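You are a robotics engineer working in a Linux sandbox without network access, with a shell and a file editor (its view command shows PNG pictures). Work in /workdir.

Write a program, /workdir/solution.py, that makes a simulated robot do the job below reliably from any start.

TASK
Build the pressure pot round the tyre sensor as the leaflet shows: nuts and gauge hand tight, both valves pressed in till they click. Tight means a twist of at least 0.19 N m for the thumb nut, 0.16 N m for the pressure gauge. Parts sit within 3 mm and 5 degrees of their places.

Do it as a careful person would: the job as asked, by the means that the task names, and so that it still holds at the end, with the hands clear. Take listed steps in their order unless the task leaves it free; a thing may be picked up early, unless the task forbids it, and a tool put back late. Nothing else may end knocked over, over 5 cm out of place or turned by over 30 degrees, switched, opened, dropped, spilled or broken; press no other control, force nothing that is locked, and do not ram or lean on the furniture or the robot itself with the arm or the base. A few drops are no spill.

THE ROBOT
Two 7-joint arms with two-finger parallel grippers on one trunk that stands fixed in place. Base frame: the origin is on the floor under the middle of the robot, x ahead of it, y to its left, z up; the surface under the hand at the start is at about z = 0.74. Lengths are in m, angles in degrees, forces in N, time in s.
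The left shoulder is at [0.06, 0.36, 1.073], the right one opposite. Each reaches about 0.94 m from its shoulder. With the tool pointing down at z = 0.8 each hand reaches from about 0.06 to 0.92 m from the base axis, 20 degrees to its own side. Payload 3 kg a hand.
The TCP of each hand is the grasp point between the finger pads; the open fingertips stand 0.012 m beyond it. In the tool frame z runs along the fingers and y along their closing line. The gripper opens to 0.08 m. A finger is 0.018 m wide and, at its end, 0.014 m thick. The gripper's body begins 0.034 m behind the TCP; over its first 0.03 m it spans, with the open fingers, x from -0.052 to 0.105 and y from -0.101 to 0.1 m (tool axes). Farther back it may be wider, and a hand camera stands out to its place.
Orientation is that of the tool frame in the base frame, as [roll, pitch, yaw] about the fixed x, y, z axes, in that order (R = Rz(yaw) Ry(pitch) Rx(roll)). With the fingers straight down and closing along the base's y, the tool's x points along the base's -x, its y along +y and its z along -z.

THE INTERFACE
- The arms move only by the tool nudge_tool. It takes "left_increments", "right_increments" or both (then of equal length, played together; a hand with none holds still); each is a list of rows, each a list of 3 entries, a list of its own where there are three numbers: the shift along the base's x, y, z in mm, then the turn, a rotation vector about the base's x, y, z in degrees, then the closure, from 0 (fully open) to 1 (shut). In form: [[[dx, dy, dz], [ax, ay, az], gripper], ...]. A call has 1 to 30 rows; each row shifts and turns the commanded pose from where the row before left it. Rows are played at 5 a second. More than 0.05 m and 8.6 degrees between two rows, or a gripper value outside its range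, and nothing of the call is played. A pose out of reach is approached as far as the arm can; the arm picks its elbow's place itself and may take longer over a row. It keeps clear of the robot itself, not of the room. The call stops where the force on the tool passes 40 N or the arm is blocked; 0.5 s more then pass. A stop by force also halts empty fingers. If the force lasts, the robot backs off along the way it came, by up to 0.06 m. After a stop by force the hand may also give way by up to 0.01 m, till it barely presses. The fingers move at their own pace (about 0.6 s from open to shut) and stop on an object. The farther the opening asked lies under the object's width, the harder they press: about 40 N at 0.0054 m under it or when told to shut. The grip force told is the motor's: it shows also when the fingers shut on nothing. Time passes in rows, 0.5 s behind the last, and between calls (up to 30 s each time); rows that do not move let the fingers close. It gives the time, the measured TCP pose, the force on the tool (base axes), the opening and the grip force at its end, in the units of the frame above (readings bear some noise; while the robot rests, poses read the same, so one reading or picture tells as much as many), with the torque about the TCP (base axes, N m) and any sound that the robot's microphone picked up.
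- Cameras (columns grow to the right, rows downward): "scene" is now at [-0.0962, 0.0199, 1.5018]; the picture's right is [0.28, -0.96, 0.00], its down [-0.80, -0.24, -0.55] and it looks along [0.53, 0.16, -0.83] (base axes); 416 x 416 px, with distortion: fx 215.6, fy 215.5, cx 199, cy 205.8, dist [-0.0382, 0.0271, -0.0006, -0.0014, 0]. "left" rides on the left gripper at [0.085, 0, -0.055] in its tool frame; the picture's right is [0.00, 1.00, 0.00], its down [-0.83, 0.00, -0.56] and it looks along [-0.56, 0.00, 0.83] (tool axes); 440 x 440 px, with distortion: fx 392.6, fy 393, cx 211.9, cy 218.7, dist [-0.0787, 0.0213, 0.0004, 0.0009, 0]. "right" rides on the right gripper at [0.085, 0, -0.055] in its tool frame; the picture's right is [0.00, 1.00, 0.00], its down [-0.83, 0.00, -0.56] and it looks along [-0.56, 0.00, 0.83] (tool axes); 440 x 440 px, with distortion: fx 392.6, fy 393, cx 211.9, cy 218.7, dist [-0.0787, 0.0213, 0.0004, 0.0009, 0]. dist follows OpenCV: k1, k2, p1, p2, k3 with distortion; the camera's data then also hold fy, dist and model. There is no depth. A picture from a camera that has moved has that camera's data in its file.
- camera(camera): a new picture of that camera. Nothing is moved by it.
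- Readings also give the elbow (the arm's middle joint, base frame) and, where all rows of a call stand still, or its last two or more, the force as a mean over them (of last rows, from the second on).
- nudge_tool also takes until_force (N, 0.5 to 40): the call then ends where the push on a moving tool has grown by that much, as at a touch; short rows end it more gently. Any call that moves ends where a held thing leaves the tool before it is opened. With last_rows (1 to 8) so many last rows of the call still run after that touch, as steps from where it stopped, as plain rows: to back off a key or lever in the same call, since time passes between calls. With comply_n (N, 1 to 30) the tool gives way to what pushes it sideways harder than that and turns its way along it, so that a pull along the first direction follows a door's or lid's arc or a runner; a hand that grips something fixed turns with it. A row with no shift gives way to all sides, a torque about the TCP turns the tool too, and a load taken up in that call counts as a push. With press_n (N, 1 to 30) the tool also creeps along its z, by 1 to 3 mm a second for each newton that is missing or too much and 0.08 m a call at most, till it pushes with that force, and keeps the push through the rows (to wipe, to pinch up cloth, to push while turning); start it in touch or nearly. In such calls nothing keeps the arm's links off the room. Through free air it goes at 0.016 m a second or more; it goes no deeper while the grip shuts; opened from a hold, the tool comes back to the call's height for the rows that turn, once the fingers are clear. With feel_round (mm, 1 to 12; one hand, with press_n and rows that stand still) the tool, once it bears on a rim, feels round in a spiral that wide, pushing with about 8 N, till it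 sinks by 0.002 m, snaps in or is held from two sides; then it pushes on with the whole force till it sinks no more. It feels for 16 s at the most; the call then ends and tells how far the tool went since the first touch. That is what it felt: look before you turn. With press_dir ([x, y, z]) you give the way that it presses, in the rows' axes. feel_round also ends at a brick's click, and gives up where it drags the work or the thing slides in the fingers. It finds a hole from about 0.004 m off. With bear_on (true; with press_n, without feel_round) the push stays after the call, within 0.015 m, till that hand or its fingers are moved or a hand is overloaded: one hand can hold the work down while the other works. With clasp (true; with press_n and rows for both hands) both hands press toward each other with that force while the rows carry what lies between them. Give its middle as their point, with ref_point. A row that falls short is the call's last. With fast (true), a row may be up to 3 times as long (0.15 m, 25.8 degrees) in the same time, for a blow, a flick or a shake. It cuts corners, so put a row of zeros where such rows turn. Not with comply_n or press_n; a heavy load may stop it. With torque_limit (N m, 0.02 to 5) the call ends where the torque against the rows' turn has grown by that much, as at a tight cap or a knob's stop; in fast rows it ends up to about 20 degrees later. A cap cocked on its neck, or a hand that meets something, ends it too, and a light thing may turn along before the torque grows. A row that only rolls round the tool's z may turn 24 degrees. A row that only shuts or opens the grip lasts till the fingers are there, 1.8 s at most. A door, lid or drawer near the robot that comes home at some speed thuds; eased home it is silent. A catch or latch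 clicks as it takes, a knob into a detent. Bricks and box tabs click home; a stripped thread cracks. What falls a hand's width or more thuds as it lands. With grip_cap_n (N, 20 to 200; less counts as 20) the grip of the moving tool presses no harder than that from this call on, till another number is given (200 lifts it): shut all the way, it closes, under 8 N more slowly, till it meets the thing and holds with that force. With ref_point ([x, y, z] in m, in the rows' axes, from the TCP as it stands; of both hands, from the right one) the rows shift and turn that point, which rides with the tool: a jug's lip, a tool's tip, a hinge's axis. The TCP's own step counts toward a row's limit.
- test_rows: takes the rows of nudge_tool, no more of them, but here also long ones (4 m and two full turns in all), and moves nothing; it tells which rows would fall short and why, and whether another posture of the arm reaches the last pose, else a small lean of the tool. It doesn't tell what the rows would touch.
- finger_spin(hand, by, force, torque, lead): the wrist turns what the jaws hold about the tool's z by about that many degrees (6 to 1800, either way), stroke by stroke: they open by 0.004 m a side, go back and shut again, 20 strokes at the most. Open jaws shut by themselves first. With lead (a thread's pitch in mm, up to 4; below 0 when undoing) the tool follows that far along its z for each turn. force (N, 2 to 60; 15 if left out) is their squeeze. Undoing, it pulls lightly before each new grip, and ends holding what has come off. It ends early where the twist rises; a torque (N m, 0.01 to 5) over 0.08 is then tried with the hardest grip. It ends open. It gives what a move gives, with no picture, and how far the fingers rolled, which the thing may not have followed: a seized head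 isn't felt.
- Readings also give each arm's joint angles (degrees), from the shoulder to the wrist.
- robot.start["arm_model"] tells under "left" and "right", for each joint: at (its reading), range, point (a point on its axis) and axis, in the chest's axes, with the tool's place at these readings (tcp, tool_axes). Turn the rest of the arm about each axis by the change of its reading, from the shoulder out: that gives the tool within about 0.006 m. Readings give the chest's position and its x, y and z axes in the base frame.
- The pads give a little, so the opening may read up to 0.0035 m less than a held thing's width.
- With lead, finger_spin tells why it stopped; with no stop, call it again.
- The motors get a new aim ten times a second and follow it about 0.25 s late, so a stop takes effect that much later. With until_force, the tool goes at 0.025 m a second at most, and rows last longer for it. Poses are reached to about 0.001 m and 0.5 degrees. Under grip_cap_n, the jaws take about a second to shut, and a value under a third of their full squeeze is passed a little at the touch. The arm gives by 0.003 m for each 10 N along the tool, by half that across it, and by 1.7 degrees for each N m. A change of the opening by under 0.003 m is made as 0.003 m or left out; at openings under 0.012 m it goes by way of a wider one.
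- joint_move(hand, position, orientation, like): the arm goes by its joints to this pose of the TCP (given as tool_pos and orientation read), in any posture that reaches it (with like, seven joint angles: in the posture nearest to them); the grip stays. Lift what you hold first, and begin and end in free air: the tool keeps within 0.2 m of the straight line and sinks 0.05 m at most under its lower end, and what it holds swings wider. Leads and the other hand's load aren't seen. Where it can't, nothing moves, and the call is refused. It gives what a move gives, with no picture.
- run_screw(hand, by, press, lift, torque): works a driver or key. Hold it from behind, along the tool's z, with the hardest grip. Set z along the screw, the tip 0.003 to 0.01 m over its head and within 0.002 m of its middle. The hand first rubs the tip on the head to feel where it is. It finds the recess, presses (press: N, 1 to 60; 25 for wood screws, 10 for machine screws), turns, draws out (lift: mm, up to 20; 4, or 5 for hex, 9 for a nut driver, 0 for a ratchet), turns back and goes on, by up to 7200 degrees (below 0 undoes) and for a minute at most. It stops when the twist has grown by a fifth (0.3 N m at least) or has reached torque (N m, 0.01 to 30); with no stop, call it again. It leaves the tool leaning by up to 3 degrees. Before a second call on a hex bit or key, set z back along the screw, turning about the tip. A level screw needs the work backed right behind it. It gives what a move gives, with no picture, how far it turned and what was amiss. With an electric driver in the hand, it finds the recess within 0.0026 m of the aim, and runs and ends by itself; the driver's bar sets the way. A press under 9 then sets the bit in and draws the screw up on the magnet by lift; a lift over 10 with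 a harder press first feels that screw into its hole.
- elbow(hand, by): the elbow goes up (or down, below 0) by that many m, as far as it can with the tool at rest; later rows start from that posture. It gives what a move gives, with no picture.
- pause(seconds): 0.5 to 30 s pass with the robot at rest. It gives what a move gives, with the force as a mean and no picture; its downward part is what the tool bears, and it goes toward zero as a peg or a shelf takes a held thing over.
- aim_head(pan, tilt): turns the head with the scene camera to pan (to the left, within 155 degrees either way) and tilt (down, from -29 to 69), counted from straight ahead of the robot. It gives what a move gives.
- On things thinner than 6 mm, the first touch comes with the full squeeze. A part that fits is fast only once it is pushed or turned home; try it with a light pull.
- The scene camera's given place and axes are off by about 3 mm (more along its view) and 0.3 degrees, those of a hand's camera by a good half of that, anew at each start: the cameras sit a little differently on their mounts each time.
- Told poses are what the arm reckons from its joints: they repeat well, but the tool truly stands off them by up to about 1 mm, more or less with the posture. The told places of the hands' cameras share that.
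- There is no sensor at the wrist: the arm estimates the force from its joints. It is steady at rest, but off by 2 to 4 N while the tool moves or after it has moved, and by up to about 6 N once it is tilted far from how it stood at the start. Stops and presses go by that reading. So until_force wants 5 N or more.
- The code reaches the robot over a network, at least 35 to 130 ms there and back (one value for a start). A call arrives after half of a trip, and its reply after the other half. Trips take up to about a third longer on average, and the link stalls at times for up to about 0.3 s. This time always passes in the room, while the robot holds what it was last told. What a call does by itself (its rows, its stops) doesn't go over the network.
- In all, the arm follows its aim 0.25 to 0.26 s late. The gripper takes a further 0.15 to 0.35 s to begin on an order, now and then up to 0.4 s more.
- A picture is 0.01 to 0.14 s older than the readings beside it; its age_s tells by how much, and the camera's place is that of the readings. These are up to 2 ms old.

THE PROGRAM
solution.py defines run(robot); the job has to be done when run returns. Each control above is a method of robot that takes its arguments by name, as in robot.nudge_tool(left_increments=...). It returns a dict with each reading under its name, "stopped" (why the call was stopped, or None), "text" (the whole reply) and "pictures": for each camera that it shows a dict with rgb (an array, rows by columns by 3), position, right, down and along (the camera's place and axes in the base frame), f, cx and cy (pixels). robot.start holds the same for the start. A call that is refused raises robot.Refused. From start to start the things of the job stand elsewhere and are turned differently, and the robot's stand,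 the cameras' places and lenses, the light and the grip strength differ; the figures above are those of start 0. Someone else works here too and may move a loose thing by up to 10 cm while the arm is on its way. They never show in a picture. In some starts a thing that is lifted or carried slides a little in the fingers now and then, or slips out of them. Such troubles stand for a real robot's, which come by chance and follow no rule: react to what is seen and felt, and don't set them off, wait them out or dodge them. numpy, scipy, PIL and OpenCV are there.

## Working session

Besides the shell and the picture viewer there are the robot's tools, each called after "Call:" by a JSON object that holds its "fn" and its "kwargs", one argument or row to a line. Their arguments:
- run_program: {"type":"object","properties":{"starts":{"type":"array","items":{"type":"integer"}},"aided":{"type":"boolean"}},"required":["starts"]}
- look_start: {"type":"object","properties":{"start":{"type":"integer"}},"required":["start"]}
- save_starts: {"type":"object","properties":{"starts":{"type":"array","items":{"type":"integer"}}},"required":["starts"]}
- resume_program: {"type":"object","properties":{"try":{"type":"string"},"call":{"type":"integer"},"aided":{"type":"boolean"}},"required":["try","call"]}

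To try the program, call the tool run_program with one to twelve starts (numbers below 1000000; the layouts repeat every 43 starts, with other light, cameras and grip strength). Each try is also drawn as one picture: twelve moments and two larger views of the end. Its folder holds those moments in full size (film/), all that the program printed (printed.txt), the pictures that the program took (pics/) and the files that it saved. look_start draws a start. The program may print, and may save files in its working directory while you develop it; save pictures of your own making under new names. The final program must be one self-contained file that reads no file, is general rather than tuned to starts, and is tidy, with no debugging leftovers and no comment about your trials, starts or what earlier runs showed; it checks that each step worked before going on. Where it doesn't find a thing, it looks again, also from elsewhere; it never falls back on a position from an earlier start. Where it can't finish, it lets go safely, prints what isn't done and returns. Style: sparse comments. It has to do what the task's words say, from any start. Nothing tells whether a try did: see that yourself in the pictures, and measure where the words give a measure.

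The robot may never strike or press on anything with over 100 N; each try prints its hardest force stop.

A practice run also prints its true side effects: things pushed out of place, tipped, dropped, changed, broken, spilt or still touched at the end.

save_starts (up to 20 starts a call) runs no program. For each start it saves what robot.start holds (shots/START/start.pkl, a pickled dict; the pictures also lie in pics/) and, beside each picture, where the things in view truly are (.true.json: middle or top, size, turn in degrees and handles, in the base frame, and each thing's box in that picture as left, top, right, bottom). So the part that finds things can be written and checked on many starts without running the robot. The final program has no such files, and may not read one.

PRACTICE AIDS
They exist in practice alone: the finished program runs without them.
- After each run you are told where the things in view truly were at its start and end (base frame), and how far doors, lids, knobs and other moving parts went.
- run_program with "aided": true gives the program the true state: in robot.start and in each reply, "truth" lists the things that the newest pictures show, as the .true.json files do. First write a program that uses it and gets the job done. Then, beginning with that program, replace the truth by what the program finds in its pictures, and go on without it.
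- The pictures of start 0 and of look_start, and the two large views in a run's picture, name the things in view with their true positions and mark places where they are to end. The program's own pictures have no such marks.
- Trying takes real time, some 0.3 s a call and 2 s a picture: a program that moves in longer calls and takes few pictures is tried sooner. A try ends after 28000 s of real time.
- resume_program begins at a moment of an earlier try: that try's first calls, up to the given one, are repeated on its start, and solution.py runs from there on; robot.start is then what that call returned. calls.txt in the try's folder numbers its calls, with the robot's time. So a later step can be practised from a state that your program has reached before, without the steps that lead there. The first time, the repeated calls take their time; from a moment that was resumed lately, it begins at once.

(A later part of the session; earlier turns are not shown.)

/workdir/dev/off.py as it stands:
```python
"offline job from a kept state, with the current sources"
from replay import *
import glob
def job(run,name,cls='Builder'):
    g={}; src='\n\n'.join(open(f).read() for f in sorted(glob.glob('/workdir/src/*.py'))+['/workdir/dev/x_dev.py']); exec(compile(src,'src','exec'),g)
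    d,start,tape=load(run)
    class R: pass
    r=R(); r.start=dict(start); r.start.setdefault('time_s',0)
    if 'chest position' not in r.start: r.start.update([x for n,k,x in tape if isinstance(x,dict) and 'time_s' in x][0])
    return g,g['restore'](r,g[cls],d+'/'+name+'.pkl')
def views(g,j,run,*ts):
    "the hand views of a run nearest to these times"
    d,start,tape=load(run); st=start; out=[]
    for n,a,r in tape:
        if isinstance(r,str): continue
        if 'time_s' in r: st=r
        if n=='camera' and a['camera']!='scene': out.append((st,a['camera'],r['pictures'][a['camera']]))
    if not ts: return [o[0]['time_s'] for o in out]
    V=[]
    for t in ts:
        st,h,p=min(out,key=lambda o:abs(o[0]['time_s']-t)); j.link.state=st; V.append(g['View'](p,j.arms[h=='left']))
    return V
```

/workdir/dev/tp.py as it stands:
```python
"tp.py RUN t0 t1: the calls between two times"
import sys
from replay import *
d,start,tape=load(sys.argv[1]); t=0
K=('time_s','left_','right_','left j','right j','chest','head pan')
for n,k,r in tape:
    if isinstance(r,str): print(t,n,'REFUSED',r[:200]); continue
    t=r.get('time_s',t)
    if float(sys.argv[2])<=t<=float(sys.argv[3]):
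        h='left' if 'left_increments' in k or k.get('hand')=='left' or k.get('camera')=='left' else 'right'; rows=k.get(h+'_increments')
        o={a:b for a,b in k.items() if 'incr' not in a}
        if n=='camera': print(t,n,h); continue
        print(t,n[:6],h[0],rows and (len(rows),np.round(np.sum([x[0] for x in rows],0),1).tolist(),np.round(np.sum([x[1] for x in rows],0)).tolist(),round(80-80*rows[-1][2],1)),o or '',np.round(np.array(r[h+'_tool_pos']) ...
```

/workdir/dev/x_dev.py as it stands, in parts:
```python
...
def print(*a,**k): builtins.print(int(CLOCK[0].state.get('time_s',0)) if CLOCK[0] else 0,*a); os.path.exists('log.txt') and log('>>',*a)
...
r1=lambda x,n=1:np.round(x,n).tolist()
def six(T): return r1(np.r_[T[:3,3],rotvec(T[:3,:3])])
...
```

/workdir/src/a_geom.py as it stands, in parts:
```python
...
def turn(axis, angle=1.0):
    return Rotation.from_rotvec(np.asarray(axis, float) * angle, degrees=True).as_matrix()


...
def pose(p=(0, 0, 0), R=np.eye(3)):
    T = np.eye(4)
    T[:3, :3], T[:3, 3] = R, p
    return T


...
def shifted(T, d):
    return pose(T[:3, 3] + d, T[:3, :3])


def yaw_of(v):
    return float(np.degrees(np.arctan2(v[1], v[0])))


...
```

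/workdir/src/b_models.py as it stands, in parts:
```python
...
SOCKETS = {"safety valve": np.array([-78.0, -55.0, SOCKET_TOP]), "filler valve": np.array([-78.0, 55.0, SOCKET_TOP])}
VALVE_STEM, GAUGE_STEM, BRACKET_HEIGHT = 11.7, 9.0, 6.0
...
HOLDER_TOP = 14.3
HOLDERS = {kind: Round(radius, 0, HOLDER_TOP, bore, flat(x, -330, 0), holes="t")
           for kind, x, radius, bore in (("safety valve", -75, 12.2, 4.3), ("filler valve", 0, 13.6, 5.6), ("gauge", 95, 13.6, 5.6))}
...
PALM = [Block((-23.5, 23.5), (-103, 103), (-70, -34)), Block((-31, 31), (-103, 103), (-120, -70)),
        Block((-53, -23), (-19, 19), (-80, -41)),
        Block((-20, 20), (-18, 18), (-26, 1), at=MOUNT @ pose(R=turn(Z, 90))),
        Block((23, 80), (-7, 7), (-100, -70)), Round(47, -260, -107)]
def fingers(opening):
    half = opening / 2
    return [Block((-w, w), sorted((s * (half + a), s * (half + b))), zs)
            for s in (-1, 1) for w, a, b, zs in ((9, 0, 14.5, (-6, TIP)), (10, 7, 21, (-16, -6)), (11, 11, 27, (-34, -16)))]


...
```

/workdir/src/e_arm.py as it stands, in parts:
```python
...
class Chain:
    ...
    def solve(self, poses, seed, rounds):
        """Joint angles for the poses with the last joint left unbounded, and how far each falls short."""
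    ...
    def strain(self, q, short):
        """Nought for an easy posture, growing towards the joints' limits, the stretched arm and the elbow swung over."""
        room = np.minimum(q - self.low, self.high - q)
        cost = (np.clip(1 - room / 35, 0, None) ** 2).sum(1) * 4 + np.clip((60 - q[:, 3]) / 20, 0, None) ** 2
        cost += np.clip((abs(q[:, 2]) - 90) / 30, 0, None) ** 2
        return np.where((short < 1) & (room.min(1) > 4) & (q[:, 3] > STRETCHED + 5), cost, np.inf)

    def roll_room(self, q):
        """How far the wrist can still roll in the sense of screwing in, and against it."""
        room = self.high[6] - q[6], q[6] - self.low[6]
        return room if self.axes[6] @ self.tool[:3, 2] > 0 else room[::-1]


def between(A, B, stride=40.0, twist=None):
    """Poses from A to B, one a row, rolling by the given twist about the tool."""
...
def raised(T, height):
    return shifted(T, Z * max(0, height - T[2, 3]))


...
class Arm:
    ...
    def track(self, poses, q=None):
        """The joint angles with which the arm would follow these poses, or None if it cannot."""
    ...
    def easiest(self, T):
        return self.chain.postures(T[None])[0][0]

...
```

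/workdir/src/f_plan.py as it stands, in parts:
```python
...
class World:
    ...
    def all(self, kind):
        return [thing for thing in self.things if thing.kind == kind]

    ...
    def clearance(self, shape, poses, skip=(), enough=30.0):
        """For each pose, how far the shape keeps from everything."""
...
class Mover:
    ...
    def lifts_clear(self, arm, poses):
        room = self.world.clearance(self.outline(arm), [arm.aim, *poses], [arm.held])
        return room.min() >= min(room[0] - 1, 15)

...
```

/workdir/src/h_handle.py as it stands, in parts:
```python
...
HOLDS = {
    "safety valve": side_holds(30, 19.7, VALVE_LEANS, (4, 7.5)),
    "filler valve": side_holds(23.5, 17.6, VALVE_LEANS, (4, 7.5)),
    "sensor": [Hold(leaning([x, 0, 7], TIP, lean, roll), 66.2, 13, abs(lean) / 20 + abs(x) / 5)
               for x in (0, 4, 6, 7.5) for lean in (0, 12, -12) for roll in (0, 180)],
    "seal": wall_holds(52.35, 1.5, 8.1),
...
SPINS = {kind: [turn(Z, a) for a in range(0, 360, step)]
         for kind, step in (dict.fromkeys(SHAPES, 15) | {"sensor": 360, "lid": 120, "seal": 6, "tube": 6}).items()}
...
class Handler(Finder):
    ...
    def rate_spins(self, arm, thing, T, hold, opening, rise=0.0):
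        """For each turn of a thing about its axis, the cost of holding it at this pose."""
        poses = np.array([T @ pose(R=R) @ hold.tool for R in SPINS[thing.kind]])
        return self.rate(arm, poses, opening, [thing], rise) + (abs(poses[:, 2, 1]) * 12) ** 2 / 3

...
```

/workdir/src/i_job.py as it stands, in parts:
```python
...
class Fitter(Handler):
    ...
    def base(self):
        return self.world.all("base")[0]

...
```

View /workdir/v/m.jpg

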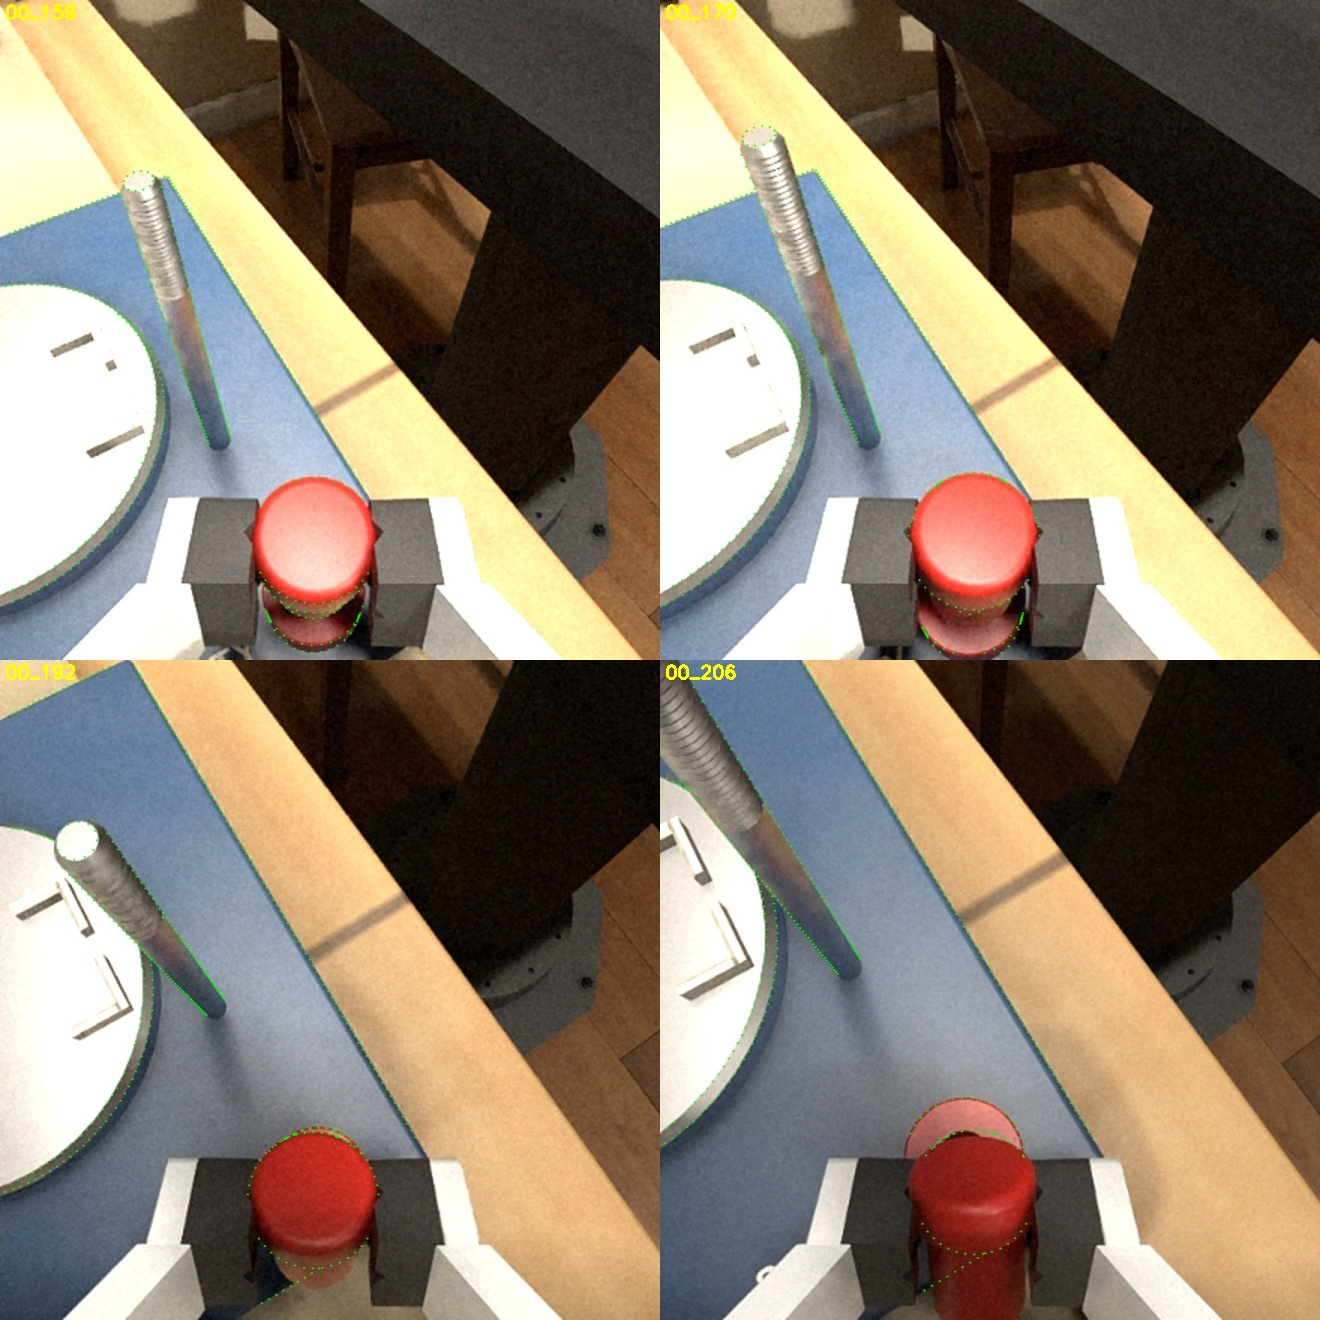

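```bash
cd /workdir; sed -n 10,58p runs/038_start31/log.txt | cut -c1-220; sed -n 1,70p src/b_models.py
```

```text
 128 measure safety valve 0.84 0.65 [372.8, 275.1, 757.4, -45.7, 72.7, -4.0]
 128 versus TRUE d=[-1.1, -0.7, -1.3] tilt 84/85 yaw 154.0 z 0.76
 138 confirm 0.92 1.5 0.71
 147 fetched left 5.3 open 18.4 [7.0, 0.0, 32.7, -0.0, -111.0, -0.0]
 155 jump [10.0, -21.0, -2.0, 154.0, 57.0, 93.0, 41.0] [10.0, -21.0, -3.0, 155.0, 57.0, 92.0, 42.0] [-0.2, 0.4, 0.3, -0.4, 0.2, 0.1] 
 157 grip 0.78 [-0.0, 0.1, -0.0, 0.2, -0.7, 0.5] 18.4
 157 base 0.81 [0.4, 0.5, 0.2, 0.1, 0.1, -0.0]
 159 grip 0.79 [0.0, 0.0, -0.0, 0.1, -0.0, 0.2] 18.4
 159 base 0.83 [-0.2, -0.1, 0.2, 0.1, 0.0, 0.0]
 161 lower True [0.3, 0.1, 7.2] [-0.6, 1.5, -4.5]
 170 feel the left tool went since the first touch: [-0.0021, -0.0011, -0.002] | stopped in row 1 (left hand): it sank and bears again, or is held from two sides; the commanded pose is now the measured one
 170 grip 0.73 [1.7, -0.0, -0.0, 0.0, 22.6, 0.0] 18.4
 170 depth 11.2
 177 feel the left tool went since the first touch: [0.0001, -0.0011, -0.0005] | stopped in row 1 (left hand): it sank and bears again, or is held from two sides; the commanded pose is now the measured one
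 177 grip 0.75 [0.4, -0.1, -0.1, -0.0, -0.1, -0.1] 18.4
 177 depth 11.0
 177 >> safety valve: the safety valve does not go into its socket
 177 TROUBLE put_valve < see_through
 185 base 0.71 [0.0, 0.1, -0.8, -0.0, -0.0, 0.0]
 189 jump [13.0, -32.0, 3.0, 156.0, 47.0, 80.0, 54.0] [13.0, -32.0, 3.0, 156.0, 47.0, 80.0, 54.0] [0.4, 0.5, -0.1, 0.0, 0.1, 0.1] 
 191 grip 0.68 [-0.5, 0.0, 0.3, -0.0, -0.2, -0.0] 18.4
 191 base 0.8 [0.2, -0.1, 0.1, -0.0, 0.0, 0.1]
 192 grip 0.66 [0.0, -0.1, -0.0, 0.0, -0.1, 0.0] 18.4
 192 base 0.81 [-0.2, -0.2, 0.3, -0.0, 0.0, -0.0]
 197 lower False [0.7, -0.6, 3.5] [2.1, 4.3, 1.6]
 206 feel the left tool went since the first touch: [0.001, 0.0052, -0.0096] | stopped in row 1 (left hand): it sank and bears again, or is held from two sides; the commanded pose is now the measured one
 206 grip 0.41 [-5.8, 0.1, 5.7, 0.0, 0.1, 0.1] 18.4
 206 depth -14.3
 218 base 0.67 [-0.6, 2.0, 0.4, 0.1, -0.1, -0.1]
 218 lean 0.18 [-1.4, -1.4, 0.0] [0.0, 0.0, 5.5, -0.5, -3.1, -0.0]
 218 >> safety valve: the safety valve does not stand in its socket
 218 TROUBLE press_home < see_through
 224 base 0.79 [0.4, 0.4, -1.1, 0.1, -0.1, 0.0]
 229 measure safety valve 0.81 0.66 [382.4, 167.9, 756.3, -84.5, 5.0, -0.7]
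 229 versus TRUE d=[0.6, -0.6, -1.9] tilt 84/84 yaw 2.0 z 0.76
 242 confirm 0.95 4.7 0.74
 250 fetched left 7.6 open 18.4 [7.0, 0.0, 32.7, -0.0, -111.0, -0.0]
 257 jump [11.0, -21.0, -3.0, 154.0, 57.0, 92.0, 41.0] [10.0, -21.0, -3.0, 154.0, 57.0, 92.0, 41.0] [0.1, 0.3, 0.5, -0.4, -0.2, 0.2] 
 259 grip 0.81 [-1.7, 0.3, -1.5, 0.2, 1.5, 0.5] 18.4
 259 base 0.83 [0.5, -2.2, 0.8, -0.0, 0.1, 0.0]
 260 grip 0.79 [-0.0, -0.0, 0.0, 0.2, -0.1, 0.5] 18.4
 260 base 0.82 [-0.1, 0.1, 0.3, 0.0, 0.0, -0.0]
 262 lower True [-0.3, -0.4, 11.7] [-0.6, 3.6, -0.3]
 266 feel the left tool went since the first touch: [-0.0008, 0.001, -0.0067] | stopped in row 1 (left hand): it sank and bears again, or is held from two sides; the commanded pose is now the measured one
 266 grip 0.74 [0.2, -0.1, -0.1, 0.1, -0.7, 0.3] 18.4
 266 depth 5.0
 279 base 0.67 [-0.6, 1.9, 0.3, 0.0, -0.1, -0.0]
 279 lean 0.73 [-1.0, 0.3, 0.0] [0.1, -0.1, 4.6, -1.7, -0.6, -0.0]
 286 touch [-0.3, 0.6, 6.5] [0.5, -0.3, -0.1]
ROD_RADIUS, ROD_TOP, PLATE_TOP, DISC_TOP, SOCKET_TOP = 61.0, 106.0, 16.0, 26.0, 30.0
SEAL_HEIGHT, TUBE_HEIGHT, LID_PLATE, LID_TOP, WASHER_HEIGHT = 5.0, 55.0, 8.0, 28.0, 3.0
LID_LEVEL = PLATE_TOP + 2 * SEAL_HEIGHT + TUBE_HEIGHT
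RODS = [ROD_RADIUS * heading(a) for a in (0, 120, 240)]
SOCKETS = {"safety valve": np.array([-78.0, -55.0, SOCKET_TOP]), "filler valve": np.array([-78.0, 55.0, SOCKET_TOP])}
VALVE_STEM, GAUGE_STEM, BRACKET_HEIGHT = 11.7, 9.0, 6.0
STEM = pose((14.5, 0, 8.3), turn(Y, 69.7))

SHAPES = {
    "base": [Block((-96.6, 77.3), (-79.4, 79.4), (2.3, PLATE_TOP - 0.3), colour="blue"), Block((-94, 75), (-77, 77), (0, 2), rims="", colour=None),
             Round(46.7, PLATE_TOP, 22, rims="t", wall=False), Round(45.6, 22, DISC_TOP, rims="t", wall=False),
             Block((-23.5, 11.5), (-36, 36), (DISC_TOP, DISC_TOP + BRACKET_HEIGHT), rims="", colour=None),
             Round(10.8, PLATE_TOP, SOCKET_TOP - 0.2, 3.7, pose(SOCKETS["safety valve"] * [1, 1, 0]), holes="t", colour="red"),
             Round(10.8, PLATE_TOP, SOCKET_TOP - 0.2, 6.05, pose(SOCKETS["filler valve"] * [1, 1, 0]), holes="t", colour="brass"),
             *[Round(2.95, PLATE_TOP, ROD_TOP - 1.3, at=pose(p), rims="") for p in RODS],
             *[Round(2.15, ROD_TOP - 1.3, ROD_TOP - 0.3, at=pose(p), rims="t", wall=False) for p in RODS]],
    "safety valve": [Round(3.4, 0, 11.5, rims="b"), Round(7.8, 11.5, 29.5, rims="b", colour="red"),
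                     Round(9.75, 29.5, 37.2, colour="red")],
    "filler valve": [Round(4.8, 0, 11.6, rims="b", colour="brass"), Round(8.8, 11.6, 27.6, colour="brass"),
                     Round(6, 27.6, 29.5, rims="", wall=False, colour="brass"), Round(3.6, 29.5, 47.3, rims="t", colour="brass")],
    "sensor": [Block((-14.5, 14.5), (-33, 33), (0.1, 13.1), 8, colour="black"), Block((-8.1, 8.1), (3.8, 26.1), (13.4, 13.41), rims="t"),
               Round(6.7, 3, 20, at=STEM, rims="t"), Round(4.4, 20, 31, at=STEM, rims="", wall=False),
               Round(3.7, 31, 37.5, at=STEM, colour="brass")],
    "seal": [Round(56.4, 0.3, SEAL_HEIGHT - 0.6, 48.3, colour="red")],
    "tube": [Round(54.45, 0, TUBE_HEIGHT - 1, 48.4, colour="teal")],
    "lid": [Round(56.9, 0.2, LID_PLATE - 0.3, arcs=lambda a: abs(wrap(a, 120)) > 11.5),
            Round(16.1, LID_PLATE - 0.3, LID_TOP - 0.8, 6.35, holes="t"),
            *[Round(12, 0.2, LID_PLATE - 0.3, 3.45, flat(*p, yaw_of(p)), arcs=lambda a: abs(wrap(a)) < 112) for p in RODS]],
    "washer": [Round(8.8, 0, WASHER_HEIGHT, 3.8)],
    "nut": [Round(7.4, 0, 5, 3.1, rims="b", colour="brass"), Round(12.6, 5, 14.3, 3.4, colour="black")],
    "gauge": [Round(5, 0, 18.5, rims="b", colour="brass"), Round(24.9, 18.5, 34.7, colour="black"), Round(25.3, 34.7, 39.8, rims="t"),
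              Round(22.4, 39.8, 39.81, rims="t", wall=False)],
}

# The board's frame lies on its top face, x away from the robot.
PEGS = [np.array([-35.0, y, 8.0]) for y in (-150, -205, -260)]
HOLDER_TOP = 14.3
HOLDERS = {kind: Round(radius, 0, HOLDER_TOP, bore, flat(x, -330, 0), holes="t")
           for kind, x, radius, bore in (("safety valve", -75, 12.2, 4.3), ("filler valve", 0, 13.6, 5.6), ("gauge", 95, 13.6, 5.6))}
RAILS = [Block((x - 60, x + 60), (y + s - 2.5, y + s + 2.5), (0, 8), rims="t")
         for x, y in ((85, 330), (-65, 330), (80, -190)) for s in (-30, 30)]
BOARD = [Block((-165, 165), (-400, 400), (TABLE_Z - BOARD_Z, 0), rims="t"), *HOLDERS.values(), *RAILS,
         *[Round(5.5, 0, 8, at=pose(p * [1, 1, 0]), rims="", wall=False) for p in PEGS]]
FLOOR = [Block((x, x + 100), (y, y + 200), (-1, 0)) for x in (-299, -199, -99) for y in range(-700, 700, 200)]
# The leaflet's frame lies on the table at the middle of its front foot.
LEAFLET = [Block((-2, 100), (-222, 222), (0, 290), at=pose(R=turn(Y, 20)))]

MOUNT = pose((85, 0, -54.45), np.array([Y, -unit([0.8266, 0, 0.5628]), unit([-0.5628, 0, 0.8266])]).T)
PAD_OUTLINE = np.array([
    [9.81, 8.74, -2.06], [9.82, 8.52, 9.22], [9.68, -1.95, 9.11], [1.66, 0.23, 13.06], [1.49, 0.29, 11.02],
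    [-3.29, 0.22, 13.18], [-8.02, 0.21, 11.98], [-10.3, 0.5, 7.39], [-6.39, 0.48, 2.37], [-9.46, 0.25, 1.98],
    [-6.73, -0.85, -5.9], [-7.22, 7.55, -5.82]])
TIP = 12.0
PALM = [Block((-23.5, 23.5), (-103, 103), (-70, -34)), Block((-31, 31), (-103, 103), (-120, -70)),
        Block((-53, -23), (-19, 19), (-80, -41)),
        Block((-20, 20), (-18, 18), (-26, 1), at=MOUNT @ pose(R=turn(Z, 90))),
        Block((23, 80), (-7, 7), (-100, -70)), Round(47, -260, -107)]


def fingers(opening):
    half = opening / 2
    return [Block((-w, w), sorted((s * (half + a), s * (half + b))), zs)
            for s in (-1, 1) for w, a, b, zs in ((9, 0, 14.5, (-6, TIP)), (10, 7, 21, (-16, -6)), (11, 11, 27, (-34, -16)))]


def pad_outlines(opening):
    return [Wire((PAD_OUTLINE + Y * opening / 2) * [1, s, 1]) for s in (-1, 1)]
```

```bash
cd /workdir; for r in runs/037_* runs/038_*; do echo == $r; grep -n "STEP\|lower\|depth\|feel \|push\|touch" $r/log.txt | cut -c1-130 | sed 's/the \(left\|right\) tool went since the first touch//; s/| stopped.*//' ; done 2>&1 | head -190
```

```text
== runs/037_start24
4:  44 STEP 0 safety valve
14:  86 lower True [0.6, 1.1, 9.2] [1.0, 1.6, 1.1]
15:  98 feel : [0.0, -0.0011, -0.0056] 
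17:  98 depth 4.2
20: 114 touch [0.4, -1.3, 6.7] [-0.2, -2.2, -0.5]
22: 120 push 3 19.0 6 [0.0, -0.2, 1.1] [-1.4, -0.1, 17.1]
23: 123 STEP 1 filler valve
39: 241 lower True [0.1, 0.0, 7.6] [0.4, 0.9, -4.8]
40: 247 feel : [-0.0002, -0.001, -0.0003] 
42: 247 depth 6.2
45: 264 touch [-0.2, -1.3, 7.0] [-0.8, 0.2, 0.9]
47: 270 push 3 15.6 6 [-0.2, 0.1, 1.6] [0.9, -1.4, 13.3]
48: 273 STEP 2 sensor
59: 316 lower False [-0.2, 0.2, 0.4] [0.4, -1.8, 1.6]
== runs/037_start3
4:  45 STEP 0 safety valve
15: 121 lower False [0.0, -0.4, 0.7] [-0.7, -0.4, 1.9]
24: 163 lower True [0.5, 0.1, 7.6] [-1.6, 0.5, 1.3]
25: 181 feel : [-0.0006, -0.0006, -0.0061]
27: 181 depth 1.7
31: 196 touch [-1.8, -0.9, 6.4] [-1.4, 0.9, -0.2]
33: 202 push 3 17.5 6 [-0.3, 0.1, 0.8] [-3.3, 0.4, 1.1]
34: 205 STEP 1 filler valve
93: 753 lower True [-0.3, -0.4, 10.2] [-0.7, 4.4, 2.4]
94: 759 feel : [-0.0005, -0.0001, -0.0037] | stops so far: 1, the hardest at 40 N | stoppe
96: 759 depth 6.3
100: 780 touch [-1.1, 0.3, 5.1] [-1.3, -0.2, -0.4]
102: 786 push 3 18.3 6 [-0.9, 0.2, -0.2] [-1.8, 2.0, 14.8]
103: 789 STEP 2 sensor
112: 824 lower True [0.0, -0.7, 4.6] [-2.1, -0.6, -0.3]
113: 830 feel : [-0.0013, -0.0005, 0.0001] | stops so far: 1, the hardest at 40 N | stoppe
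114: 831 lower False [1.2, 0.0, 1.4] [0.0, -0.7, -1.5]
== runs/037_start31
4:  43 STEP 0 safety valve
20: 139 lower True [-0.1, 0.1, 8.4] [2.5, -4.1, 2.2]
21: 156 feel right hand out of reach, approached as far as the arm can: row 1 (row 1: the arm would meet the robot's body; short b
23: 156 depth 9.3
24: 162 feel right hand out of reach, approached as far as the arm can: row 1 (row 1: the arm would meet the robot's body; short b
26: 162 depth 9.5
35: 181 lower False [0.9, 0.0, 3.8] [0.0, -2.2, 0.6]
36: 190 feel : [-0.0071, 0.0018, -0.0094] 
38: 190 depth -7.0
60: 324 lower False [-0.1, 0.0, 10.2] [2.1, -4.5, 1.7]
61: 342 feel right hand out of reach, approached as far as the arm can: row 1 (row 1: the arm would meet the robot's body; short b
63: 342 depth 8.8
64: 359 feel right hand out of reach, approached as far as the arm can: row 1 (row 1: the arm would meet the robot's body; short b
66: 359 depth 2.6
== runs/037_start6
4:  43 STEP 0 safety valve
15:  88 lower True [0.1, 0.5, 8.7] [-0.3, -1.4, 0.4]
16: 105 feel : [0.0017, -0.0008, -0.0073]
18: 105 depth 3.8
21: 123 touch [1.9, -0.6, 6.6] [0.5, -0.5, -0.2]
23: 129 push 3 17.5 6 [0.3, -0.2, 1.3] [0.6, -0.2, 16.5]
24: 132 STEP 1 filler valve
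39: 232 lower True [-0.2, -0.3, 11.0] [-1.3, -0.4, 2.7]
40: 238 feel : [-0.0006, 0.0, -0.0044] 
42: 238 depth 6.1
45: 257 touch [0.3, 0.3, 6.4] [-0.5, 0.1, 0.1]
47: 263 push 3 17.5 6 [-0.1, 0.3, 1.3] [-1.6, 0.0, 13.9]
48: 266 STEP 2 sensor
62: 353 lower True [-0.3, -0.4, 3.5] [0.1, -1.0, -1.4]
63: 370 feel : [0.0, -0.0001, -0.0004]
64: 371 lower False [-0.1, 0.4, -0.2] [0.2, 0.4, 4.3]
== runs/038_start10
4:  51 STEP 0 safety valve
21: 175 lower True [-0.4, 0.1, 8.8] [-1.5, -1.4, 1.8]
22: 192 feel : [0.0004, -0.0016, -0.0077]
24: 192 depth 5.1
27: 215 touch [1.8, -0.4, 7.0] [0.0, 0.4, -0.2]
29: 221 push 3 18.1 6 [0.7, 0.2, 1.6] [1.9, -2.9, 16.8]
30: 224 STEP 1 filler valve
45: 333 lower True [-0.3, 0.2, 8.9] [-1.5, -0.8, 2.2]
46: 339 feel : [-0.0003, -0.0001, -0.0041] 
48: 339 depth 4.5
51: 358 touch [-0.2, 1.0, 6.2] [-1.0, 0.7, 0.3]
53: 363 push 2 16.5 6 [0.4, -0.4, 1.2] [1.0, -0.2, 12.9]
54: 366 STEP 2 sensor
69: 465 lower False [0.2, 0.3, 1.5] [-0.7, 0.6, 0.2]
== runs/038_start13
4:  54 STEP 0 safety valve
19: 159 lower True [0.4, 0.2, 6.7] [-0.5, -0.2, -6.4]
20: 177 feel : [-0.0008, 0.0004, -0.0046]
22: 177 depth 4.6
26: 201 touch [-1.7, 0.9, 7.4] [0.1, -0.5, -1.3]
28: 207 push 3 12.2 6 [0.1, -0.1, 1.3] [-1.2, -1.4, 15.3]
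29: 210 STEP 1 filler valve
44: 317 lower True [-0.6, -0.2, 11.7] [-0.5, 0.3, -1.3]
45: 324 feel : [-0.0001, 0.0003, -0.0044] 
47: 324 depth 5.0
51: 342 touch [2.1, -0.3, 6.9] [-0.6, -0.5, -2.0]
53: 348 push 3 19.7 6 [0.7, -0.5, 1.8] [5.7, -1.5, 14.5]
54: 351 STEP 2 sensor
63: 392 lower True [0.8, -0.4, 3.3] [2.4, 1.4, 1.4]
== runs/038_start25
4:  47 STEP 0 safety valve
14:  99 lower True [-0.6, 0.1, 6.6] [1.6, 2.6, -4.1]
15: 117 feel : [-0.0018, -0.0024, -0.0021]
17: 117 depth 4.8
21: 144 touch [-0.9, -1.7, 7.7] [3.2, -0.8, 1.2]
23: 150 push 3 16.4 6 [0.1, -0.3, 1.8] [-1.2, -3.1, 16.3]
24: 153 STEP 1 filler valve
40: 273 lower True [0.1, -0.5, 9.1] [2.5, 4.4, 4.9]
41: 281 feel : [-0.0004, -0.0003, -0.0037] 
43: 281 depth 5.2
47: 299 touch [-1.4, 0.7, 6.8] [1.5, -0.3, 1.9]
49: 304 push 2 17.2 6 [-0.1, -0.0, 1.9] [1.0, 1.5, 12.1]
50: 307 STEP 2 sensor
68: 431 lower False [0.3, 0.2, 0.7] [1.5, 0.6, 0.6]
== runs/038_start3
4:  48 STEP 0 safety valve
11: 133 feel : [-0.0011, 0.0014, -0.0034]
38: 370 lower True [0.1, 0.4, 8.8] [-1.9, 2.1, 2.3]
39: 387 feel : [0.0021, 0.0005, -0.0058]
41: 387 depth 3.8
45: 399 touch [2.1, -1.5, 7.3] [-2.5, 0.6, -0.1]
47: 406 push 4 19.1 6 [0.1, 0.3, 1.1] [-0.4, 1.2, -0.7]
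48: 409 STEP 1 filler valve
64: 528 lower True [-0.4, -0.4, 10.5] [-3.2, 6.9, 0.9]
65: 533 feel : [-0.0007, 0.0001, -0.005] | stops so far: 1, the hardest at 40 N 
67: 533 depth 5.0
71: 554 touch [-0.7, -1.8, 6.1] [-0.7, 1.1, -0.2]
73: 560 push 3 16.5 6 [-0.0, -0.7, 1.1] [0.3, 0.4, 15.3]
74: 563 STEP 2 sensor
83: 599 lower True [-0.2, 0.5, 4.2] [-0.7, 0.2, 0.1]
84: 607 feel : [0.0008, 0.0025, -0.0047] | stops so far: 1, the hardest at 40 N 
85: 608 lower False [-0.8, -2.2, 0.2] [-1.5, -0.7, -2.1]
== runs/038_start30
4:  49 STEP 0 safety valve
14:  88 lower True [-0.2, 0.2, 9.4] [1.5, -2.3, 2.3]
15: 105 feel : [0.0004, -0.0032, -0.0072]
17: 105 depth 0.3
21: 126 touch [1.4, -3.8, 7.7] [1.7, 0.1, -0.9]
23: 132 push 3 16.9 6 [0.2, -0.9, 1.6] [0.2, -3.3, 13.8]
24: 135 STEP 1 filler valve
34: 180 lower True [-0.5, -1.0, 12.1] [0.7, -1.2, -2.9]
35: 183 feel : [-0.0003, 0.0004, -0.0053] 
37: 183 depth 5.7
41: 201 touch [0.6, 0.2, 6.5] [1.1, 0.1, 1.4]
43: 206 push 2 18.2 6 [-0.1, 0.2, 1.7] [2.7, -2.9, 3.8]
44: 209 STEP 2 sensor
54: 245 lower False [0.8, -0.7, 0.9] [1.2, 1.0, 1.3]
== runs/038_start31
4:  46 STEP 0 safety valve
19: 161 lower True [0.3, 0.1, 7.2] [-0.6, 1.5, -4.5]
20: 170 feel : [-0.0021, -0.0011, -0.002] 
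22: 170 depth 11.2
23: 177 feel : [0.0001, -0.0011, -0.0005] 
25: 177 depth 11.0
34: 197 lower False [0.7, -0.6, 3.5] [2.1, 4.3, 1.6]
35: 206 feel : [0.001, 0.0052, -0.0096] 
37: 206 depth -14.3
52: 262 lower True [-0.3, -0.4, 11.7] [-0.6, 3.6, -0.3]
53: 266 feel : [-0.0008, 0.001, -0.0067] 
55: 266 depth 5.0
58: 286 touch [-0.3, 0.6, 6.5] [0.5, -0.3, -0.1]
60: 293 push 3 11.6 6 [0.2, -0.0, 1.5] [1.7, -2.9, 15.9]
61: 296 STEP 1 filler valve
== runs/038_start4
4:  51 STEP 0 safety valve
14:  97 lower True [0.1, -0.1, 8.3] [5.9, -4.0, 3.0]
15: 114 feel : [0.0004, -0.0026, -0.006]
17: 114 depth 4.3
21: 138 touch [1.4, -1.6, 7.4] [-0.1, -1.2, 1.3]
23: 145 push 3 18.1 6 [-0.1, -0.2, 1.5] [-1.3, 0.6, 12.0]
24: 148 STEP 1 filler valve
49: 358 lower True [0.2, -0.6, 10.6] [1.4, -2.9, 1.0]
50: 364 feel : [0.0, 0.0004, -0.0038] 
52: 364 depth 6.6
55: 383 touch [0.8, -0.4, 7.0] [0.3, 0.0, 0.7]
57: 389 push 3 18.4 6 [0.1, -0.6, 1.7] [1.4, -0.3, 14.7]
58: 392 STEP 2 sensor
73: 440 lower False [-0.2, 0.1, 1.0] [-0.3, 0.7, -0.5]
== runs/038_start7
4:  54 STEP 0 safety valve
14:  96 lower True [-0.0, 0.1, 7.8] [-0.3, 0.4, -0.9]
15: 113 feel : [-0.0005, 0.0011, -0.0042]
17: 113 depth 0.6
21: 139 touch [0.1, 1.0, 7.3] [0.5, 1.0, 1.2]
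23: 145 push 3 14.6 6 [0.2, 0.0, 1.6] [0.0, 0.0, 13.1]
24: 148 STEP 1 filler valve
34: 192 lower True [0.7, -0.1, 11.2] [-0.4, -0.5, -0.9]
35: 199 feel : [-0.0005, -0.0001, -0.0048] 
37: 199 depth 5.7
40: 215 touch [-0.2, -1.1, 6.5] [-1.8, -0.6, 0.9]
42: 222 push 3 19.1 6 [0.7, -0.1, 1.3] [0.9, -1.3, 15.3]
43: 225 STEP 2 sensor
53: 256 lower False [0.3, 0.1, 0.9] [-0.8, -0.1, 2.1]
```

```bash
cd /workdir; cat > /tmp/t7.py <<'EOF'
import sys,time; sys.path.insert(0,'/workdir/dev')
from off import *
g,j=job('038_start31','k01_step'); globals().update(g)
v=j.world.all('filler valve')[0]; v.T=pose([575.2, 7.4, 758.6],turn(np.array([-70.1, 69.4, 69.4])))
goal=j.base.T@pose(SOCKETS['filler valve']-VALVE_STEM*Z)
up=j.world.board @ HOLDERS[v.kind].at @ pose((HOLDER_TOP - VALVE_STEM) * Z)
for name,T in (('goal',goal),('holder',up)):
  print(name,six(T))
  for h in HOLDS[v.kind]:
    if h.gape-h.width<7: continue
    P=np.array([T@pose(R=R)@h.tool for R in SPINS[v.kind]])
    f=j.world.clearance(fingers(h.width+6),P,[v]); p=j.world.clearance(PALM,P,[v]); ok=(f>.4)&(p>2.5)
    print(six(h.tool),'rate',[r1(j.rate_spins(a,v,T,h,h.width+6,25).min()) for a in j.arms],'fmax',r1(f.max()),'pmax',r1(p.max()),'free yaws',[int(yaw_of(-Q[:3,2])) for Q in P[ok]][:8],[r1(j.strain(a,P[ok]))[:8] if ok.any() else 0 for a in j.arms])
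EOF
OFFLINE=1 python3 /tmp/t7.py
```

```text
0 REPLAY OFF right [462.0, -201.5, -253.8, -0.0, -0.0, 90.0]
0 REPLAY OFF left [-209.2, -172.0, 28.7, -0.0, 0.1, -0.0]
0 goal [479.1, 135.2, 768.7, -0.2, -0.3, -93.2]
0 [0.0, 0.0, 27.5, 0.0, 180.0, 0.0] rate [0.0, 0.3] fmax 4.1 pmax 13.6 free yaws [93, 93, 93, 93, 93, 93, 93, 93] [[inf, 2.3, 0.0, 0.0, 0.0, 0.0, 0.0, 0.0], [0.0, 0.0, 0.0, 0.3, 1.8, inf, inf, inf]]
0 [0.0, 0.0, 31.0, 0.0, 180.0, 0.0] rate [0.0, 0.2] fmax 7.6 pmax 15.9 free yaws [93, 93, 93, 93, 93, 93, 93, 93] [[inf, 2.3, 0.0, 0.0, 0.0, 0.0, 0.0, 0.0], [0.0, 0.0, 0.0, 0.2, 1.8, inf, inf, inf]]
0 [1.4, 0.0, 27.3, -0.0, -160.0, -0.0] rate [0.0, 0.0] fmax 3.0 pmax 23.1 free yaws [12, 27, 42, 57, 72, 86, 101, 116] [[0.0, 0.0, 0.0, 0.0, 0.0, 0.0, 0.0, 0.0], [0.0, 0.0, 0.0, 0.0, 0.0, 0.0, 0.0, 0.3]]
0 [2.6, 0.0, 30.5, -0.0, -160.0, -0.0] rate [0.0, 0.0] fmax 5.7 pmax 25.4 free yaws [12, 27, 42, 57, 72, 86, 101, 116] [[0.0, 0.0, 0.0, 0.0, 0.0, 0.0, 0.0, 0.0], [0.0, 0.0, 0.0, 0.0, 0.0, 0.0, 0.1, 0.3]]
0 [-1.4, 0.0, 27.3, 0.0, 160.0, 0.0] rate [1.2, 0.5] fmax 3.0 pmax 10.4 free yaws [86, 101, 116, 131, 146, 57, 72] [[1.8, inf, inf, inf, inf, 0.0, 0.5], [0.0, 0.0, 0.2, 0.9, 1.3, 0.0, 0.0]]
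0 [-2.6, 0.0, 30.5, 0.0, 160.0, 0.0] rate [1.0, 0.3] fmax 5.7 pmax 11.4 free yaws [86, 101, 116, 131, 146, 57, 72] [[1.8, inf, inf, inf, inf, 0.0, 0.5], [0.0, 0.1, 0.2, 0.8, 1.3, 0.0, 0.0]]
0 [3.1, 0.0, 26.1, -0.0, -130.0, -0.0] rate [3.2, 2.1] fmax 1.5 pmax 10.9 free yaws [-2, 56, 131] [[0.1, inf, 0.0], [0.0, 0.0, 1.3]]
0 [5.7, 0.0, 28.3, -0.0, -130.0, -0.0] rate [3.1, 0.0] fmax 3.2 pmax 13.1 free yaws [-17, -2, 56, 131] [[0.0, 0.1, inf, 0.0], [0.0, 0.0, 0.0, 1.3]]
0 [3.4, 0.0, 25.7, -0.0, -123.0, -0.0] rate [inf, inf] fmax 2.1 pmax 3.0 free yaws [-2] [[1.2], [0.0]]
0 [6.3, 0.0, 27.6, -0.0, -123.0, -0.0] rate [inf, 3.5] fmax 3.3 pmax 3.2 free yaws [-2, 56] [[1.5, inf], [0.0, 0.0]]
0 [3.6, 0.0, 25.3, -0.0, -117.0, -0.0] rate [inf, inf] fmax 1.9 pmax 1.1 free yaws [] [0, 0]
0 [6.7, 0.0, 26.9, -0.0, -117.0, -0.0] rate [inf, inf] fmax 2.6 pmax -2.0 free yaws [] [0, 0]
0 [3.7, 0.0, 24.9, -0.0, -111.0, -0.0] rate [inf, inf] fmax 2.0 pmax -6.0 free yaws [] [0, 0]
0 [7.0, 0.0, 26.2, -0.0, -111.0, -0.0] rate [inf, inf] fmax 2.9 pmax -4.7 free yaws [] [0, 0]
0 [3.9, 0.0, 24.5, -0.0, -104.0, -0.0] rate [inf, inf] fmax 2.6 pmax -0.3 free yaws [] [0, 0]
0 [7.3, 0.0, 25.3, -0.0, -104.0, -0.0] rate [inf, inf] fmax 3.1 pmax -1.7 free yaws [] [0, 0]
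0 [4.0, 0.0, 23.5, -0.0, -90.0, -0.0] rate [inf, inf] fmax 3.2 pmax -4.7 free yaws [] [0, 0]
0 [7.5, 0.0, 23.5, -0.0, -90.0, -0.0] rate [inf, inf] fmax 3.2 pmax -4.6 free yaws [] [0, 0]
0 [-3.1, 0.0, 26.1, 0.0, 130.0, 0.0] rate [inf, inf] fmax 1.5 pmax -5.0 free yaws [] [0, 0]
0 [-5.7, 0.0, 28.3, 0.0, 130.0, 0.0] rate [inf, inf] fmax 3.2 pmax -3.5 free yaws [] [0, 0]
0 holder [514.8, -241.6, 753.6, -0.0, 0.0, 0.1]
0 [0.0, 0.0, 27.5, 0.0, 180.0, 0.0] rate [0.1, 0.0] fmax 3.8 pmax 30.0 free yaws [78, 78, 78, 78, 78, 78, 78, 78] [[0.0, 0.0, 0.0, 0.0, 0.0, 0.0, 0.0, 0.0], [0.0, 0.0, 0.2, 1.6, inf, inf, inf, 1.3]]
0 [0.0, 0.0, 31.0, 0.0, 180.0, 0.0] rate [0.1, 0.0] fmax 7.3 pmax 30.0 free yaws [78, 78, 78, 78, 78, 78, 78, 78] [[0.0, 0.0, 0.0, 0.0, 0.0, 0.0, 0.0, 0.0], [0.0, 0.0, 0.2, 1.6, inf, inf, inf, 1.3]]
0 [1.4, 0.0, 27.3, -0.0, -160.0, -0.0] rate [0.9, 0.8] fmax 1.8 pmax 30.0 free yaws [0, 15, 30, 45, 60, 75, 90, 105] [[0.0, 0.0, 0.0, 0.0, 0.0, 0.0, 0.0, 0.0], [2.7, 0.3, 0.0, 0.1, 1.1, inf, inf, 3.0]]
0 [2.6, 0.0, 30.5, -0.0, -160.0, -0.0] rate [0.0, 0.0] fmax 4.8 pmax 30.0 free yaws [0, 15, 30, 45, 60, 75, 90, 105] [[0.0, 0.0, 0.0, 0.0, 0.0, 0.0, 0.0, 0.0], [inf, 0.3, 0.0, 0.1, 1.1, inf, inf, 3.0]]
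0 [-1.4, 0.0, 27.3, 0.0, 160.0, 0.0] rate [0.9, 0.8] fmax 1.8 pmax 30.0 free yaws [-179, -164, -149, -134, -119, -104, -89, -74] [[1.4, 1.6, 1.3, 0.5, 0.0, 0.0, 0.0, 0.0], [0.0, 0.4, 1.9, inf, inf, inf, inf, inf]]
0 [-2.6, 0.0, 30.5, 0.0, 160.0, 0.0] rate [0.0, 0.0] fmax 4.8 pmax 30.0 free yaws [-179, -164, -149, -134, -119, -104, -89, -74] [[1.4, 1.6, 1.3, 0.5, 0.0, 0.0, 0.0, 0.0], [0.0, 0.4, 1.9, inf, inf, inf, inf, inf]]
0 [3.1, 0.0, 26.1, -0.0, -130.0, -0.0] rate [3.2, 4.7] fmax 0.8 pmax 9.4 free yaws [105, 150] [[0.0, 0.0], [1.5, 1.1]]
0 [5.7, 0.0, 28.3, -0.0, -130.0, -0.0] rate [0.6, 0.7] fmax 2.4 pmax 12.9 free yaws [90, 105, 120, 135, 150, -89] [[0.0, 0.0, 0.0, 0.0, 0.1, 0.0], [0.0, 1.6, inf, 3.5, 1.1, inf]]
0 [3.4, 0.0, 25.7, -0.0, -123.0, -0.0] rate [2.2, 3.6] fmax 1.5 pmax 6.2 free yaws [90, 150, -89] [[0.0, 0.1, 0.0], [0.0, inf, inf]]
0 [6.3, 0.0, 27.6, -0.0, -123.0, -0.0] rate [1.3, 1.5] fmax 2.9 pmax 7.3 free yaws [90, 150, -89] [[0.0, 0.1, 0.0], [0.0, inf, inf]]
0 [3.6, 0.0, 25.3, -0.0, -117.0, -0.0] rate [inf, inf] fmax 0.9 pmax -0.7 free yaws [] [0, 0]
0 [6.7, 0.0, 26.9, -0.0, -117.0, -0.0] rate [inf, inf] fmax 2.2 pmax 0.9 free yaws [] [0, 0]
0 [3.7, 0.0, 24.9, -0.0, -111.0, -0.0] rate [inf, inf] fmax 1.6 pmax -3.7 free yaws [] [0, 0]
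0 [7.0, 0.0, 26.2, -0.0, -111.0, -0.0] rate [inf, inf] fmax 2.5 pmax -5.0 free yaws [] [0, 0]
0 [3.9, 0.0, 24.5, -0.0, -104.0, -0.0] rate [inf, inf] fmax 1.5 pmax -4.7 free yaws [] [0, 0]
0 [7.3, 0.0, 25.3, -0.0, -104.0, -0.0] rate [inf, inf] fmax 2.5 pmax -3.9 free yaws [] [0, 0]
0 [4.0, 0.0, 23.5, -0.0, -90.0, -0.0] rate [inf, inf] fmax 2.8 pmax -15.9 free yaws [] [0, 0]
0 [7.5, 0.0, 23.5, -0.0, -90.0, -0.0] rate [inf, inf] fmax 2.8 pmax -15.9 free yaws [] [0, 0]
0 [-3.1, 0.0, 26.1, 0.0, 130.0, 0.0] rate [inf, inf] fmax 0.8 pmax -10.4 free yaws [] [0, 0]
0 [-5.7, 0.0, 28.3, 0.0, 130.0, 0.0] rate [inf, inf] fmax 2.4 pmax -8.2 free yaws [] [0, 0]
```

```bash
cd /workdir/dev; python3 tp.py 038_start31 300 350 | cut -c1-260
```

```text
300.5 nudge_ r (11, [193.2, -89.4, -14.4], [-22.0, -6.0, 29.0], 80.0)  [562.4, 52.4, 833.3] F [-0.3, -0.8, 0.5] Tz 0.18 w 79.7 0.1 
300.5 camera right
303.8 nudge_ r (12, [21.0, -16.9, 3.7], [11.0, 32.0, 87.0], 80.0)  [583.2, 35.7, 837.5] F [-1.1, 0.0, -1.2] Tz -0.06 w 79.7 0.0 
303.8 camera right
335.8 nudge_ r (7, [0.0, 0.0, 49.5], [0.0, -0.0, 0.0], 80.0)  [583.3, 35.5, 887.3] F [0.3, -0.2, -1.0] Tz -0.18 w 79.7 0.1 
342.9 nudge_ r (30, [-133.8, -6.5, 34.1], [37.0, 22.0, -236.0], 80.0)  [448.4, 29.3, 919.6] F [0.6, -1.2, -0.1] Tz 0.17 w 79.7 0.0 
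345.7 nudge_ r (11, [-49.1, -2.4, 12.5], [29.0, 31.0, -78.0], 80.0)  [398.9, 27.2, 932.1] F [1.7, -1.5, -0.8] Tz 0.1 w 79.7 0.0 
345.7 camera right
347.1 nudge_ r (1, [1.5, -0.4, 1.6], [-0.0, -0.0, 0.0], 80.0)  [400.9, 26.3, 933.6] F [1.0, -1.1, -0.9] Tz 0.05 w 79.7 0.1 
347.1 camera right
348.5 nudge_ r (1, [-0.5, 0.5, 0.1], [0.0, 0.0, 0.0], 80.0)  [399.5, 27.3, 933.9] F [1.7, -1.7, -0.7] Tz 0.11 w 79.7 0.1 
348.5 camera right
```

```bash
cd /workdir; cat > /tmp/t8.py <<'EOF'
import sys,time; sys.path.insert(0,'/workdir/dev')
from off import *
g,j=job('038_start31','k01_step'); globals().update(g)
V=views(g,j,'038_start31',345.7); a=j.arms[0]; a.aim=a.tool
print(r1(a.joints),r1(a.chain.low),r1(a.chain.high),six(a.tool),r1(a.easiest(a.tool)), a.chain.roll_room(a.joints))
for height in (1060,1010,980):
  for back in (0,60,-60,140):
    P=between(a.aim, shifted(raised(a.aim, height), -back * X), 30); q=a.joints; 
    for T in P:
        q,s=a.chain.solve(T[None],q,3); q=q[0]
    print(height,back,a.track(P) is not None,j.lifts_clear(a,P),r1(q,0),r1(s))
EOF
OFFLINE=1 python3 /tmp/t8.py
```

```text
0 REPLAY OFF right [462.0, -201.5, -253.8, -0.0, -0.0, 90.0]
0 REPLAY OFF left [-209.2, -172.0, 28.7, -0.0, 0.1, -0.0]
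345 [50.2, 5.5, 8.1, 140.2, 95.4, 0.4, 83.1] [-164.0, -99.0, -164.0, 6.0, -164.0, -33.0, -209.0] [164.0, 99.0, 164.0, 174.0, 164.0, 179.0, 119.0] [398.9, 27.2, 932.1, -136.5, -78.3, -42.1] [39.6, 5.8, 18.8, 140.1, 95.0, -0.5, 82.8] (np.float64(35.900000000000006), np.float64(292.1))
345 1060 0 False True [40.0, -15.0, 11.0, 149.0, 33.0, 14.0, 142.0] [0.0]
345 1060 60 False True [39.0, -22.0, 20.0, 155.0, 35.0, 14.0, 148.0] [0.0]
345 1060 -60 False True [42.0, -8.0, 4.0, 141.0, 33.0, 16.0, 137.0] [0.0]
345 1060 140 False True [38.0, -33.0, 32.0, 162.0, 41.0, 17.0, 155.0] [0.0]
345 1010 0 False True [46.0, -8.0, 8.0, 149.0, 45.0, 6.0, 131.0] [0.0]
345 1010 60 False True [44.0, -14.0, 18.0, 156.0, 46.0, 4.0, 138.0] [0.0]
345 1010 -60 False True [46.0, -2.0, 2.0, 141.0, 46.0, 10.0, 125.0] [0.0]
345 1010 140 False True [41.0, -24.0, 33.0, 163.0, 50.0, 5.0, 147.0] [0.0]
345 980 0 True True [49.0, -3.0, 7.0, 147.0, 61.0, 3.0, 117.0] [0.1]
345 980 60 False True [50.0, -8.0, 14.0, 154.0, 63.0, -1.0, 122.0] [0.2]
345 980 -60 True True [47.0, 2.0, 3.0, 140.0, 58.0, 7.0, 114.0] [0.0]
345 980 140 False True [46.0, -15.0, 31.0, 162.0, 63.0, -3.0, 135.0] [0.3]
```

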